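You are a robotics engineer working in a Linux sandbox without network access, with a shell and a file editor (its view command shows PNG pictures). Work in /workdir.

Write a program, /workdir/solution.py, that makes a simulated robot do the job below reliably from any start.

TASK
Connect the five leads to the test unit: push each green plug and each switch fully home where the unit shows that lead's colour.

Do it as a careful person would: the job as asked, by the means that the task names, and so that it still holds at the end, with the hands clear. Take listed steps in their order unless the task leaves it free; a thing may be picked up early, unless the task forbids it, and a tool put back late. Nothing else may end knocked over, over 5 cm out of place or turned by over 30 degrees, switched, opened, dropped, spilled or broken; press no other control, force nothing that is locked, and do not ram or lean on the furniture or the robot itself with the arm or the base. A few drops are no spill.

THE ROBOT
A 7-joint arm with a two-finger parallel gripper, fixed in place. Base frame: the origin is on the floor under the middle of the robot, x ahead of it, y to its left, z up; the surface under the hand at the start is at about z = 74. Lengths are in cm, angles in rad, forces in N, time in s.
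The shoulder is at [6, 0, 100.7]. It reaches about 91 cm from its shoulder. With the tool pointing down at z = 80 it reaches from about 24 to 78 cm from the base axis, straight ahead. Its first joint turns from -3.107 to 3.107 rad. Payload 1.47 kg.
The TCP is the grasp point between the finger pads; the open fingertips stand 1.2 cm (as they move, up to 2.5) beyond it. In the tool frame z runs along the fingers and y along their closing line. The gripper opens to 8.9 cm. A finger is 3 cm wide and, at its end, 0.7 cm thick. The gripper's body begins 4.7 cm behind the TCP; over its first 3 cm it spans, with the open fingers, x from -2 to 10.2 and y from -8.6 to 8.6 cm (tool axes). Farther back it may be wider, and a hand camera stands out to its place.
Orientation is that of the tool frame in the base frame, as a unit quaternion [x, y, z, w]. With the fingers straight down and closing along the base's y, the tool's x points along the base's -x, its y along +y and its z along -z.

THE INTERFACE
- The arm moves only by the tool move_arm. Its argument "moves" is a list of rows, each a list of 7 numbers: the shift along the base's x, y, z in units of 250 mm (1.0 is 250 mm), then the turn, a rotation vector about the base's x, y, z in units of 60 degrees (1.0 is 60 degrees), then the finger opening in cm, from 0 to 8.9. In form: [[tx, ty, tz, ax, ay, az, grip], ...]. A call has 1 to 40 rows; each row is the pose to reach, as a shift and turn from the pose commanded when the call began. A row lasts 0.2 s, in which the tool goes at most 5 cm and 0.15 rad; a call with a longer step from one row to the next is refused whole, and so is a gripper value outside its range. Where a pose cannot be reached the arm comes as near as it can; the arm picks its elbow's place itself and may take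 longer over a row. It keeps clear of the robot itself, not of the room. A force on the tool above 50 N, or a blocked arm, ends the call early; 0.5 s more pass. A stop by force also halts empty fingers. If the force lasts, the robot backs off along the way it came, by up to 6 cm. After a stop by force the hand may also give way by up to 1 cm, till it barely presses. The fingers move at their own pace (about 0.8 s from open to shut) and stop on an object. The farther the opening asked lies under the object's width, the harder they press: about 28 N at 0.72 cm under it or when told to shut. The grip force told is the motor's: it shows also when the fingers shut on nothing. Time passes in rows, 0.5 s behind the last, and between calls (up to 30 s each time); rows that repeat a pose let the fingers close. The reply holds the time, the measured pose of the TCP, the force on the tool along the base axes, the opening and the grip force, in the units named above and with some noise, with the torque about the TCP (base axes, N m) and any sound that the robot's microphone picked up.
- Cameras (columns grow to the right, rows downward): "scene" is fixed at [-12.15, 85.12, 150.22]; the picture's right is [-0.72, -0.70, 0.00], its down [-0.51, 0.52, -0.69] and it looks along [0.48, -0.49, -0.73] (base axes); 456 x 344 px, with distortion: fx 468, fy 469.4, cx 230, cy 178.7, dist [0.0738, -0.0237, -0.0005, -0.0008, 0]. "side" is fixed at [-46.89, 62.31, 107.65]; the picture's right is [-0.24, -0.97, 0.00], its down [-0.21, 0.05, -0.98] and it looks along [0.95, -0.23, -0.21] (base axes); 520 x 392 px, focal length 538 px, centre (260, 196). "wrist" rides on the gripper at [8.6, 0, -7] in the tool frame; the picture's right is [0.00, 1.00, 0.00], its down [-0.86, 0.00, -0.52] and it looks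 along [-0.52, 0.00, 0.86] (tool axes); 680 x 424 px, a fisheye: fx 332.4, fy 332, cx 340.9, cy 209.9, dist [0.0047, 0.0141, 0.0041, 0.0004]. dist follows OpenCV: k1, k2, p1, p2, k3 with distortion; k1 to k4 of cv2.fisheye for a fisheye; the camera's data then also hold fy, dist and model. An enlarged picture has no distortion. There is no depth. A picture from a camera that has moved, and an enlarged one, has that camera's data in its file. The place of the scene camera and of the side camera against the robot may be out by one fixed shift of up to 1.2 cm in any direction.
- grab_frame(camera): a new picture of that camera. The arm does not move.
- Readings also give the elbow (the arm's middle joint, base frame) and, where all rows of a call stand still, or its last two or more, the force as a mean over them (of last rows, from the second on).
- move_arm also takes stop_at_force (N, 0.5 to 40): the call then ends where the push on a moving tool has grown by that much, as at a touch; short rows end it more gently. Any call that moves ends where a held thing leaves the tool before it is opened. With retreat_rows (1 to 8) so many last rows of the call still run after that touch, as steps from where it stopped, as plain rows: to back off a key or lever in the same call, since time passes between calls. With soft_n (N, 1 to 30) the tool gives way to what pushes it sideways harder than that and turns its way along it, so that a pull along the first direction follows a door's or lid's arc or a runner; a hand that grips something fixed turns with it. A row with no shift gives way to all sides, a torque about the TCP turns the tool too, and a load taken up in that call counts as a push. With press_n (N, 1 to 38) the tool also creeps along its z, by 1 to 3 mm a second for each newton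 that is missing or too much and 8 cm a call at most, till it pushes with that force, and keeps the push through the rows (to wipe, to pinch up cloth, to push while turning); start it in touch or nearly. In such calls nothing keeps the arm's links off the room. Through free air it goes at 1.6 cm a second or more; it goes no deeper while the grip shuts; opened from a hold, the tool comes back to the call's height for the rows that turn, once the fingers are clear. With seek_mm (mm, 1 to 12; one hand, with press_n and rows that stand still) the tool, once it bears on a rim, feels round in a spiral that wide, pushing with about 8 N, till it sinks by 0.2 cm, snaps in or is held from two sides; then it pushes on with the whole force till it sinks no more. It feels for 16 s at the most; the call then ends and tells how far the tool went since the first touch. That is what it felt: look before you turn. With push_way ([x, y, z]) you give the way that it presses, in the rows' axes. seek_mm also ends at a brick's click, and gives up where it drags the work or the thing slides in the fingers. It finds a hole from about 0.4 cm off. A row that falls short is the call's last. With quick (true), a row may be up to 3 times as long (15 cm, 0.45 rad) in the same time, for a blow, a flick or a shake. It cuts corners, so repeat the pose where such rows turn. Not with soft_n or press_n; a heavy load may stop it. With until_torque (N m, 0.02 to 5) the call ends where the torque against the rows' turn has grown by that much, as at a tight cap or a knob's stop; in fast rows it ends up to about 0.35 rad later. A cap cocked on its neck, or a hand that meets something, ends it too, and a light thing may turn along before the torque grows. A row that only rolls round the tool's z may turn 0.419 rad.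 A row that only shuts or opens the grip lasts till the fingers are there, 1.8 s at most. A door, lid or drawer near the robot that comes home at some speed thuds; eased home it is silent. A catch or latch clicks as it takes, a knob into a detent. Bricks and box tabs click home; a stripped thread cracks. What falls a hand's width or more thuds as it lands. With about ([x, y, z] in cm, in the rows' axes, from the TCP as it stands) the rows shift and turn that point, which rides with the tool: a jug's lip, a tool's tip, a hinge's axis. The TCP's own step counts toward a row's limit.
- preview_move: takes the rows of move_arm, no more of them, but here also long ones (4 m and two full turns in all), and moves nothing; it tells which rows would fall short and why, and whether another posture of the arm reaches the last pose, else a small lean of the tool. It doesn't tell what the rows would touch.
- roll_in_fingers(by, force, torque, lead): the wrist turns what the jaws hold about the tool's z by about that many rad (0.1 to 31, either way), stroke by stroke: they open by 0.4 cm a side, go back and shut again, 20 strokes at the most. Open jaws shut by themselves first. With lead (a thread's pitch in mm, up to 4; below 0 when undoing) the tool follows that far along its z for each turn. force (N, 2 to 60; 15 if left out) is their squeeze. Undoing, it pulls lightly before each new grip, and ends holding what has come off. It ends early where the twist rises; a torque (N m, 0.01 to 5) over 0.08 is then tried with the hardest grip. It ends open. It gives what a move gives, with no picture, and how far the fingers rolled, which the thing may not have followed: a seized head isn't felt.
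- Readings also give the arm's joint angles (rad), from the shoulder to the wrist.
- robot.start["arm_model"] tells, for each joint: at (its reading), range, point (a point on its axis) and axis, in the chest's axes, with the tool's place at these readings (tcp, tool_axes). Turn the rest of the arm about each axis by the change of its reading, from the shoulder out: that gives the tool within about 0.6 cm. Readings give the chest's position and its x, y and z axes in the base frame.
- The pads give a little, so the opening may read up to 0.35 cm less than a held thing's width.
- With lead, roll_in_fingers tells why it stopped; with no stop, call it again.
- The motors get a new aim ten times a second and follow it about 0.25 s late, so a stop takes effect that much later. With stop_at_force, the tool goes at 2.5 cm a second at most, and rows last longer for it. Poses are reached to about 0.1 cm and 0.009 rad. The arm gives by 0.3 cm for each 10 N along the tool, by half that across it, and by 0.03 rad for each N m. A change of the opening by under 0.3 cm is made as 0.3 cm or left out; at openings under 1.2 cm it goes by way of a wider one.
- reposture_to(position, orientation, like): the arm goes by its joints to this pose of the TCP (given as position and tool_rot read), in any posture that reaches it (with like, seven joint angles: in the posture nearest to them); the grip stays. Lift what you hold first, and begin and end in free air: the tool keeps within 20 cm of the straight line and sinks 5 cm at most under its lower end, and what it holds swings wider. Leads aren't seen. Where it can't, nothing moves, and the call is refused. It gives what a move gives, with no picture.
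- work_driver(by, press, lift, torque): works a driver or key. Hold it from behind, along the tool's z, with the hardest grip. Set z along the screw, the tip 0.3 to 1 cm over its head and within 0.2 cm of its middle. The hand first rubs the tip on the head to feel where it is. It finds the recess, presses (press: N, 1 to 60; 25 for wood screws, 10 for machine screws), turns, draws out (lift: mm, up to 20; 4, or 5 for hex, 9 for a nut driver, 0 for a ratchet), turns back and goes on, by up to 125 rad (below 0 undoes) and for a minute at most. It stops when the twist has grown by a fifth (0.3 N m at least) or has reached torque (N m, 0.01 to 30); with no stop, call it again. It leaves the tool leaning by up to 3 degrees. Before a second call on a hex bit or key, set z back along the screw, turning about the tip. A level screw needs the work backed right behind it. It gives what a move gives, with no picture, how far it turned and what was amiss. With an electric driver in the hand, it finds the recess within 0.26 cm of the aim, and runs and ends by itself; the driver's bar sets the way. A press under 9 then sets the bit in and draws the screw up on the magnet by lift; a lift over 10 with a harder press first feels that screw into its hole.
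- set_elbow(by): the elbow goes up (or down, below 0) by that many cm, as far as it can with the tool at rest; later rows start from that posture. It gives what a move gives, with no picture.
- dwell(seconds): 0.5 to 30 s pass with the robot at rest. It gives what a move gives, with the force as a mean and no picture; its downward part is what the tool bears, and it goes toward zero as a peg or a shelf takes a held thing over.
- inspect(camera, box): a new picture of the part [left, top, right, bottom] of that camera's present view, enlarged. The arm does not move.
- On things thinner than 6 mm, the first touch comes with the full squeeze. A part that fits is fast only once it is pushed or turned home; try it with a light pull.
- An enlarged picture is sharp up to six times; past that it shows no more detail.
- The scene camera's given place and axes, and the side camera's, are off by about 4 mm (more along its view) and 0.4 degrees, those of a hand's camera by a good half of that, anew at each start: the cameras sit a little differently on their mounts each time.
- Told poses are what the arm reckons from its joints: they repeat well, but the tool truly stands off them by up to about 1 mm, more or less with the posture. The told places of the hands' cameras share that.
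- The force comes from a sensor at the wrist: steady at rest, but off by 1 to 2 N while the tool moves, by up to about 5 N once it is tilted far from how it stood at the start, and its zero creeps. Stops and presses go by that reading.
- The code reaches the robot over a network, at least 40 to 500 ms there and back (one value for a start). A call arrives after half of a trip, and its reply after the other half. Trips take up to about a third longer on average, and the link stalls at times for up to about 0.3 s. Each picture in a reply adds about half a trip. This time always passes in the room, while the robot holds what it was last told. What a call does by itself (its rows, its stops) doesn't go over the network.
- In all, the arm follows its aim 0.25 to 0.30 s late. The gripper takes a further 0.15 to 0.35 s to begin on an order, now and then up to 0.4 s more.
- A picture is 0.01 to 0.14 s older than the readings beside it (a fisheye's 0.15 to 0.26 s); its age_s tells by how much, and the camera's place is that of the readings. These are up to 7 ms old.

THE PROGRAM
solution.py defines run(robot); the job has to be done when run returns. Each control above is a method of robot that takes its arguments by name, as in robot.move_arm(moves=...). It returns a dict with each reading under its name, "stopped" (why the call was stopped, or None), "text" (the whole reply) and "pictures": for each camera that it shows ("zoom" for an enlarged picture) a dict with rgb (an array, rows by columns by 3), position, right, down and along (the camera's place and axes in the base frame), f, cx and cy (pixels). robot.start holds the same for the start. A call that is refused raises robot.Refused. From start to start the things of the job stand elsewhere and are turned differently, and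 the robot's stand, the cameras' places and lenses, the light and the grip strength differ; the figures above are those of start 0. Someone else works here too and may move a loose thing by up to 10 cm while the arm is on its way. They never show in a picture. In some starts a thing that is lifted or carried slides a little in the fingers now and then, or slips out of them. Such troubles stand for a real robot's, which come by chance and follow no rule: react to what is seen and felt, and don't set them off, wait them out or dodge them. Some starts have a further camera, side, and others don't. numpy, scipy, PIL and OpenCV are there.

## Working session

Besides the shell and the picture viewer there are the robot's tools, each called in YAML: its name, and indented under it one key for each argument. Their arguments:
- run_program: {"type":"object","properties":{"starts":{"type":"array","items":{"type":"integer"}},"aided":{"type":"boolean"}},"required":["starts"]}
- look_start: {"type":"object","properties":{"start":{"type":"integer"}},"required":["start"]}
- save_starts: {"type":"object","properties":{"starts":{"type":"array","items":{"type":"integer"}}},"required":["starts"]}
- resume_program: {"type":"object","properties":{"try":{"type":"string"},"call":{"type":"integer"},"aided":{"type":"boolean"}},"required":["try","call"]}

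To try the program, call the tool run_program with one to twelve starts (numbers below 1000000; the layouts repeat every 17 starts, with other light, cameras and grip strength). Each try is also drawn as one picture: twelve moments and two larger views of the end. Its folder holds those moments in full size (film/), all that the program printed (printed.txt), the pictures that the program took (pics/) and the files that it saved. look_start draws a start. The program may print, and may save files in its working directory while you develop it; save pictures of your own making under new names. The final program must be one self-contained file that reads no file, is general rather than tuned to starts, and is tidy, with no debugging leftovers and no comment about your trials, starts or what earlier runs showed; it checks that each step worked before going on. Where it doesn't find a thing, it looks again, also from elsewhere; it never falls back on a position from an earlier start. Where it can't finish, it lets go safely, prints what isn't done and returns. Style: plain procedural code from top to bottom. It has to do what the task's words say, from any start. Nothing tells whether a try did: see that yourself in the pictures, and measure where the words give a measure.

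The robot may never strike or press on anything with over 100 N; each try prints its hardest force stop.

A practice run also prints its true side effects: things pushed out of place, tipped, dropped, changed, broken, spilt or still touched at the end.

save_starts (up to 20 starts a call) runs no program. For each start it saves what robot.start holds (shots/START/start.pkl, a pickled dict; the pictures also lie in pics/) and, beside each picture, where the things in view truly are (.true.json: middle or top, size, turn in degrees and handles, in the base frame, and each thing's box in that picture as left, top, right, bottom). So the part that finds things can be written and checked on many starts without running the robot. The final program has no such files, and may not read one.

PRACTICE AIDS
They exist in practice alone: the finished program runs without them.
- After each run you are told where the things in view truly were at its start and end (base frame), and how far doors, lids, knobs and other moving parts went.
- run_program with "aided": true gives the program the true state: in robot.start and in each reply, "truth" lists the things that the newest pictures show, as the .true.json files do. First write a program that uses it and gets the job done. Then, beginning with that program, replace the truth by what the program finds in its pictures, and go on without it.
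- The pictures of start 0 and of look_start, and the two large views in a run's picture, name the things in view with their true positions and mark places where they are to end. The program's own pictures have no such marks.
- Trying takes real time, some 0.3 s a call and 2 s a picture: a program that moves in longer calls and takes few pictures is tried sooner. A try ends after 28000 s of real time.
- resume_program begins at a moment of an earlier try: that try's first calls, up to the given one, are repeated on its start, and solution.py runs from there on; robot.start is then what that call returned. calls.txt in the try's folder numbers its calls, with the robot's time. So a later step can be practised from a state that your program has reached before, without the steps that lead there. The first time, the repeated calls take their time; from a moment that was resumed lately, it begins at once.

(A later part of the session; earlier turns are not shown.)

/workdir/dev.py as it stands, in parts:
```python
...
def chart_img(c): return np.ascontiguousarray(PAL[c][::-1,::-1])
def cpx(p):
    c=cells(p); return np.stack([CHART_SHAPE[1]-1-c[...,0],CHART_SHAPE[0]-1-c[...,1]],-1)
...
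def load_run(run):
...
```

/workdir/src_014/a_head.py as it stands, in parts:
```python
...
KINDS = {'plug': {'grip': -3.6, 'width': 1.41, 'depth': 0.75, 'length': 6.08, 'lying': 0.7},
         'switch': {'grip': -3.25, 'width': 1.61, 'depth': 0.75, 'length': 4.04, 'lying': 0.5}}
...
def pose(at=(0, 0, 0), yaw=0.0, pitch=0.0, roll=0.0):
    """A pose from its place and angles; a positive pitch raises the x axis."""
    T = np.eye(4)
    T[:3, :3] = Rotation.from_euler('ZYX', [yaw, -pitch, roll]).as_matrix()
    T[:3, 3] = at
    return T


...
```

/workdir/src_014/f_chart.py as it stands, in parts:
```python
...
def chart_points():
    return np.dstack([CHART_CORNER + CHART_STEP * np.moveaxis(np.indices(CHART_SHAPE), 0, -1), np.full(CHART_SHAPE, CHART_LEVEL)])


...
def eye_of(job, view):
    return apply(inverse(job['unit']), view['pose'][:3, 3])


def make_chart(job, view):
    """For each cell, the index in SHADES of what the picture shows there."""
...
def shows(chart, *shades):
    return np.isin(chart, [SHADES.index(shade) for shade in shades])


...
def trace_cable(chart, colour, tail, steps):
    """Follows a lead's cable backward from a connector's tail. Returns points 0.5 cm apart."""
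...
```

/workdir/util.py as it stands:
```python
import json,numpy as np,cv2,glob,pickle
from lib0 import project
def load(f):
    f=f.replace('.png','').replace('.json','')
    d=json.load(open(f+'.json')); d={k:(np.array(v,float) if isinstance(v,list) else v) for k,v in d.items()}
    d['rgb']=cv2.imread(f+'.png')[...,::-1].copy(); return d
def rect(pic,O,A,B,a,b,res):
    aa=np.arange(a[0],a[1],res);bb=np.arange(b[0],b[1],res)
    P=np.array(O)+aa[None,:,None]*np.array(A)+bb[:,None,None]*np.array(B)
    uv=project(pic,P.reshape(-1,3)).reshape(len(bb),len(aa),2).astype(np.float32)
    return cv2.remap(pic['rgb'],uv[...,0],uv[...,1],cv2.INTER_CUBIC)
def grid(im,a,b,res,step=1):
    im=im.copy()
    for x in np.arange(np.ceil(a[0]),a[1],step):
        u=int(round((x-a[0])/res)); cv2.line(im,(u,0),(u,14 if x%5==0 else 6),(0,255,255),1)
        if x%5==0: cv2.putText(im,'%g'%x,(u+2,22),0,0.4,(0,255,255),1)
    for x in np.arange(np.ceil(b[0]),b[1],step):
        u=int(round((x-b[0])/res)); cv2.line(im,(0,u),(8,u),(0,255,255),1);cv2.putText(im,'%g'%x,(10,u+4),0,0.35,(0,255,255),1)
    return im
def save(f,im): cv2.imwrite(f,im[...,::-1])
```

View /workdir/tmp/a.png

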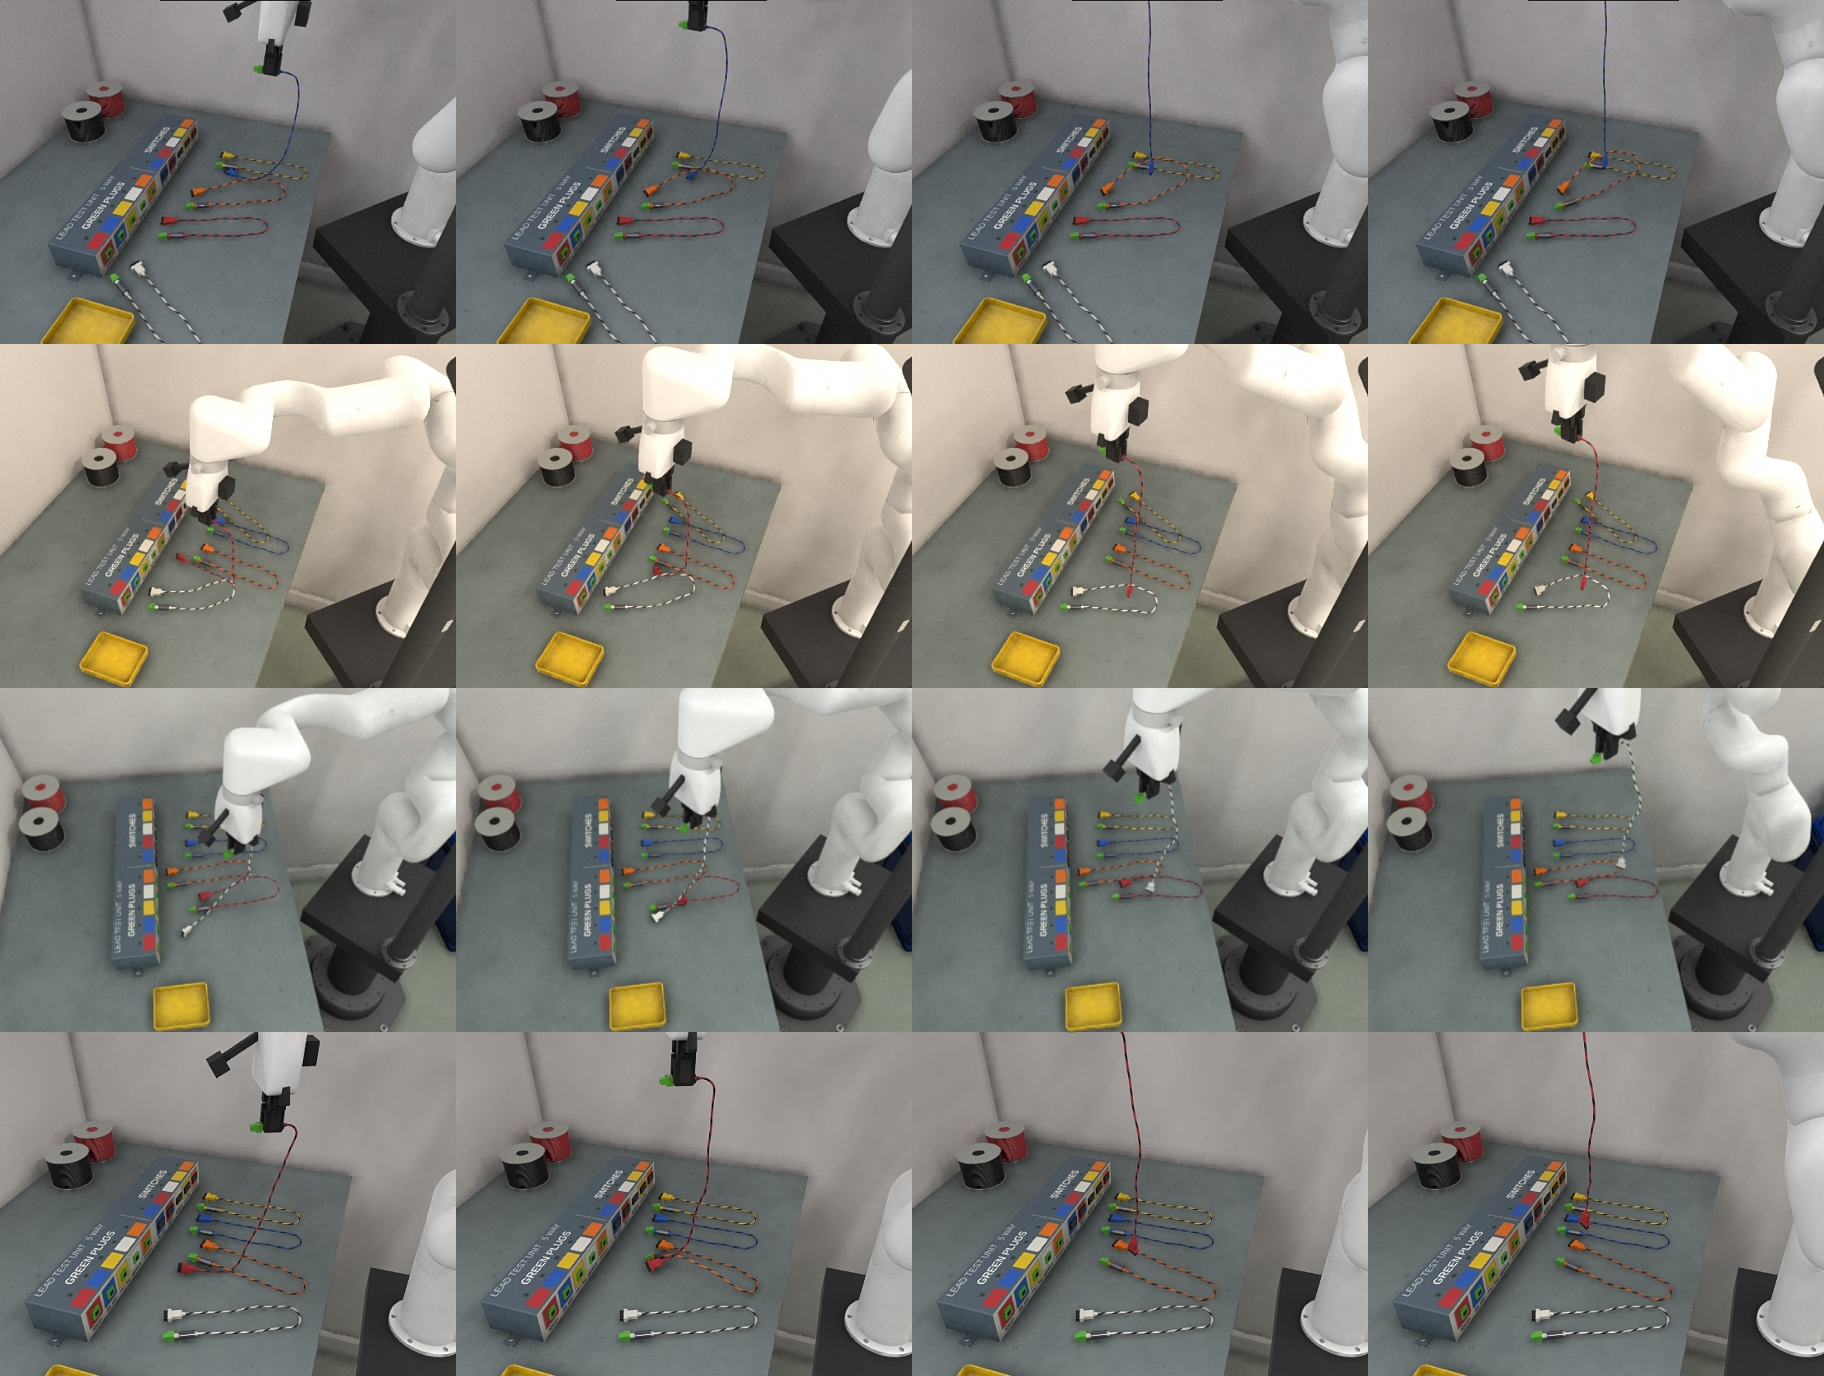

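View /workdir/runs/015_start21/film.png

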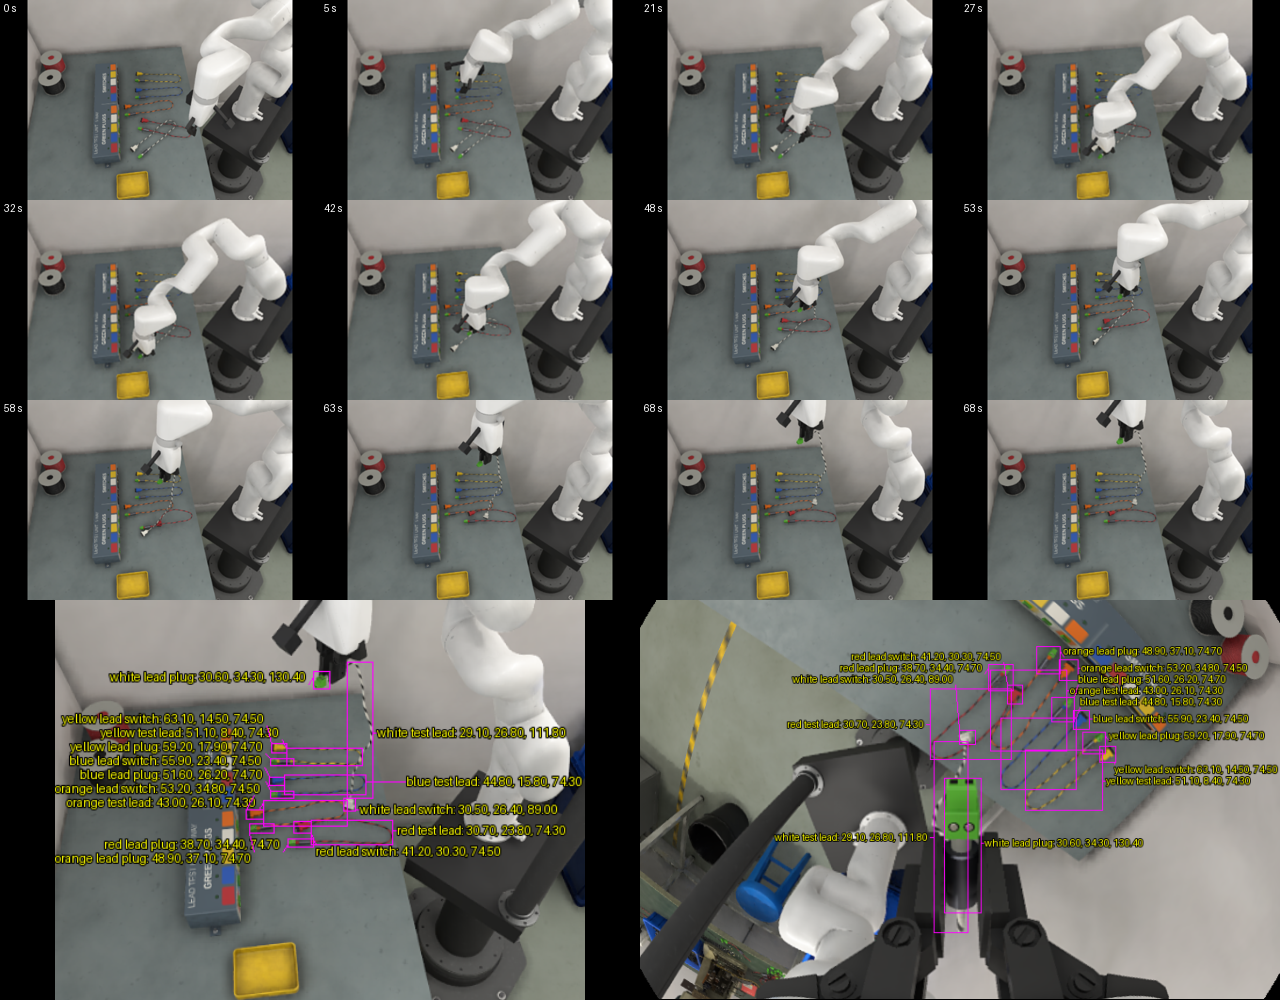

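```bash
cd /workdir; python3 t_r.py runs/014_start17 1 2 3 4 5 6 7 8 9 10 11 12 13 14 15 16; python3 - <<'E'
import pickle
s=pickle.load(open('/workdir/shots/0/start.pkl','rb'))
m=s['arm_model']
print(m if len(str(m))<1500 else str(m)[:1500])
E
grep -h "held" runs/01[34]_*/printed.txt | awk '{print $2}' | sort -n | head -3; grep -h '!!' runs/01[2-5]_*/printed.txt | cut -c1-100 | sort | uniq | head
```

```text
{'at': [1.18752, -0.25656, -0.01763, 2.15199, -0.00017, 1.24913, -1.96262], 'range': [[-3.05433, 3.05433], [-2.02458, 2.05949], [-3.05433, 3.05433], [-0.05236, 3.15905], [-3.05433, 3.05433], [-1.65806, 3.10669], [-3.05433, 3.05433]], 'point': [[6.0, 0.0, 0.0], [6.0, 0.0, 0.0], [3.22, -6.89, 28.34], [5.2, -2.22, 29.67], [18.81, 29.96, 26.09], [18.81, 29.96, 26.09], [21.72, 36.94, 16.37]], 'axis': [[0.0, 0.0, 1.0], [-0.9274, 0.374, 0.0], [-0.0949, -0.2353, 0.9673], [-0.9209, 0.3898, 0.0045], [0.3681, 0.8733, -0.319], [-0.9209, 0.3897, 0.0043], [-0.0052, -0.0012, -1.0]], 'slides': [False, False, False, False, False, False, False], 'tcp': [21.64, 36.93, 1.39], 'tool_axes': [[-1.0, 0.0085, 0.0052], [0.0085, 1.0, -0.0013], [-0.0052, -0.0012, -1.0]]}
0.83
0.86
0.86
    !! 625 stopped in row 5: the held thing left the tool; the commanded pose is now the measured on
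```

View /workdir/tmp/a.png

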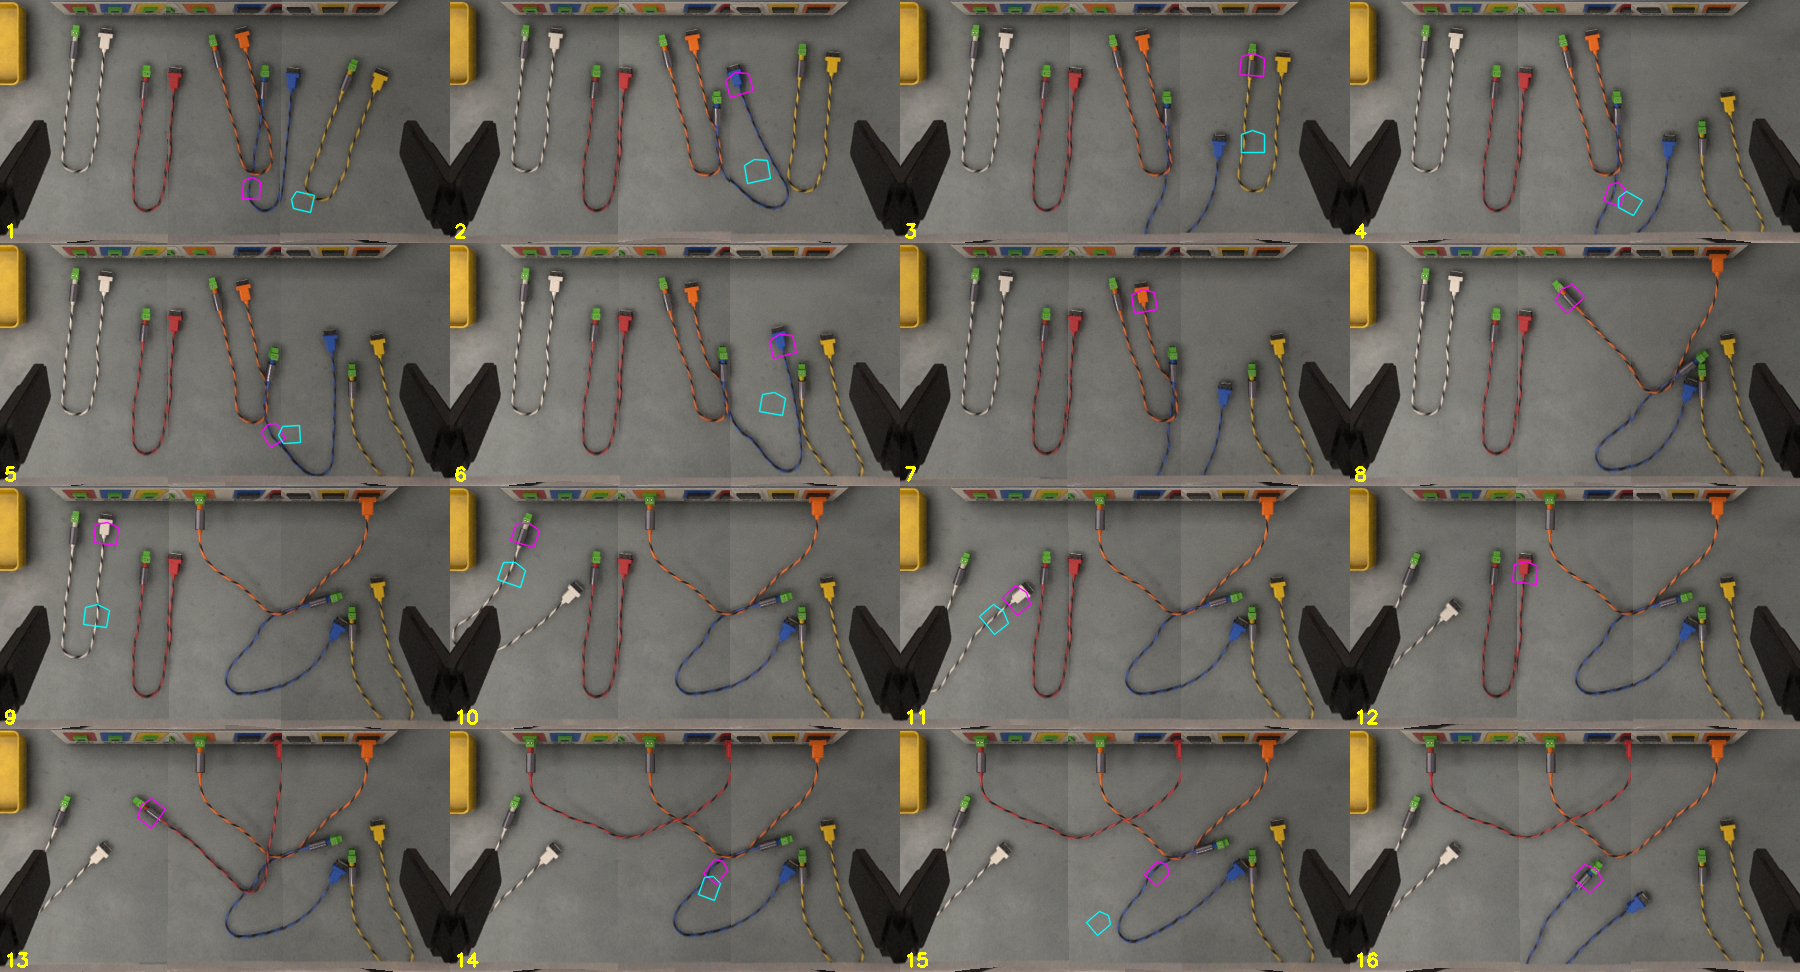

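```bash
cd /workdir; grep -E "touch|down" runs/014_start20/printed.txt | tail -16 | cut -c1-110; cat > t_k.py <<'E'
exec(open('dev.py').read())
def merged(job,views):
    eyes=np.array([eye_of(job,v) for v in views]); charts=[make_chart(job,v) for v in views]
    d=[np.linalg.norm(chart_points()-e,axis=-1)+1000*shows(c,'unseen') for c,e in zip(charts,eyes)]
    return np.choose(np.argmin(d,0),charts)
ims=[]
for run in sys.argv[1:]:
    job,out=load_run('runs/'+run); o=out[0]
    chart=merged(job,o[2]); im=chart_img(chart)
    for e,P in o[3].items():
        path=trace_cable(chart,e[1],P@pose((-KINDS[e[0]]['length'],0,0)),44)
        cv2.polylines(im,[np.round(cpx(path)).astype(np.int32)],False,(255,0,255),1)
    ims.append(im[50:,30:-30])
while len(ims)%2: ims.append(ims[0]*0)
cv2.imwrite('tmp/a.png',np.vstack([np.hstack(ims[i:i+2]) for i in range(0,len(ims),2)])[...,::-1])
E
python3 t_k.py 015_start8 015_start9 015_start11 015_start13 015_start16 015_start12
```

```text
    down 308.5 [-10.67  18.49  -1.37] F [-0.1, -0.2, 0.0] w 2.64 
    down 354.4 [-9.78  7.89 -1.32] F [-0.1, -0.2, 0.1] w 2.61 
    down 424.6 [-10.83  12.21  -1.32] F [0.1, -0.2, 0.2] w 2.61 
    down 490.8 [-29.01 -12.75  -1.41] F [0.1, -0.4, 0.1] w 2.61 
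    down 565.5 [-27.74  -4.62  -1.3 ] F [-0.1, -0.3, 0.2] w 2.61 
    down 629.8 [-25.02  20.78  -1.35] F [-0.2, -0.4, 0.1] w 2.61 
    down 708.8 [-16.61  21.37  -1.42] F [-0.1, 0.0, 0.1] w 2.61 
    down 777.2 [-13.28 -27.16  -1.35] F [-0.1, -0.1, -0.3] w 2.61 
    down 864.0 [-19.76  -5.95  -1.15] F [-0.5, -0.1, 1.5] w 1.48 
    touch 865.6 [-19.76  -5.93  -1.15] F [-0.3, -0.3, 1.1] w 1.48 4: the force on the tool changed by as m
    down 898.6 [-19.75  -5.73  -1.13] F [-0.4, -0.3, 1.1] w 1.51 9: the force on the tool changed by as m
    down 934.5 [-19.63  -5.73  -1.13] F [-0.5, -0.4, 1.1] w 1.48 9: the force on the tool changed by as m
    down 970.0 [-19.73  -5.77  -1.11] F [-0.5, -0.4, 0.5] w 1.51 9: the force on the tool changed by as m
    down 1005.4 [-19.67  -5.67  -1.14] F [-0.2, -0.3, 1.3] w 1.45 9: the force on the tool changed by as m
    down 1041.9 [-19.69  -6.03  -1.12] F [-0.7, -0.4, 1.7] w 1.48 9: the force on the tool changed by as m
    down 1077.6 [-19.58  -5.69  -1.13] F [-0.5, -0.4, 1.4] w 1.45 9: the force on the tool changed by as mTraceback (most recent call last):
  File "/workdir/t_k.py", line 8, in <module>
    job,out=load_run('runs/'+run); o=out[0]
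                                     ~~~^^^
IndexError: list index out of range
```

View /workdir/tmp/a.png

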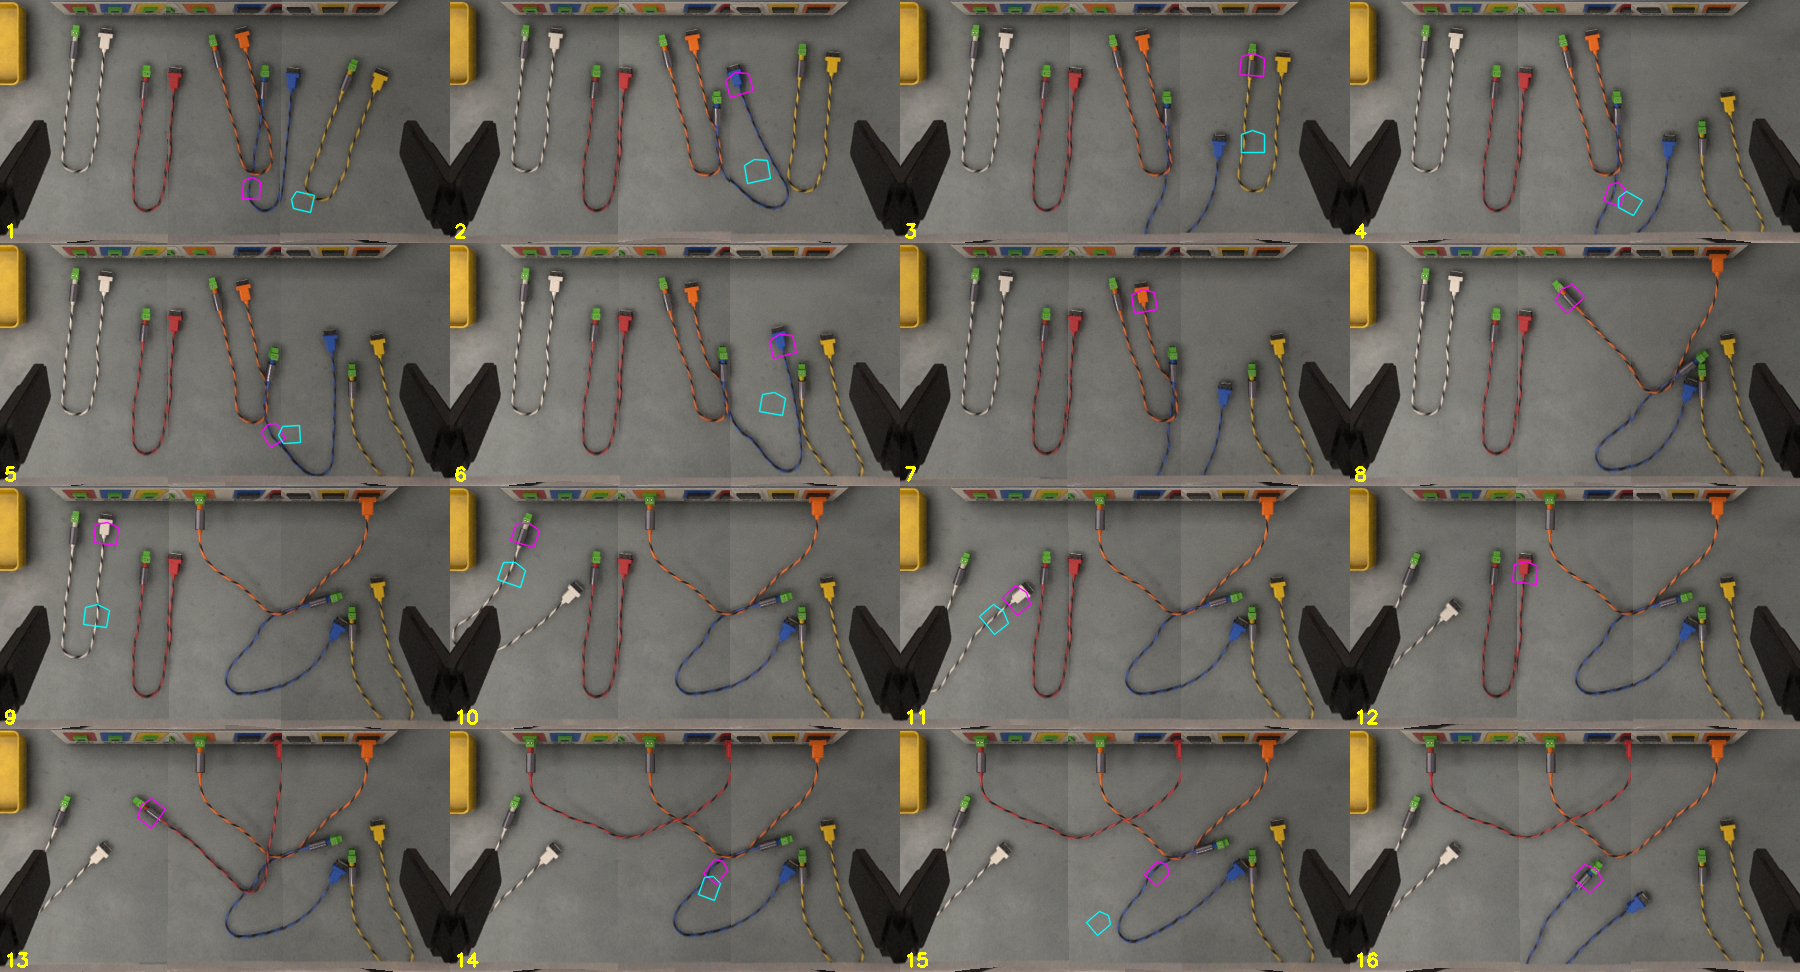

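```bash
cd /workdir; python3 t_k.py 015_start8 015_start9 014_start20 015_start13 015_start16 015_start12 && echo ok
```

```text
ok
```

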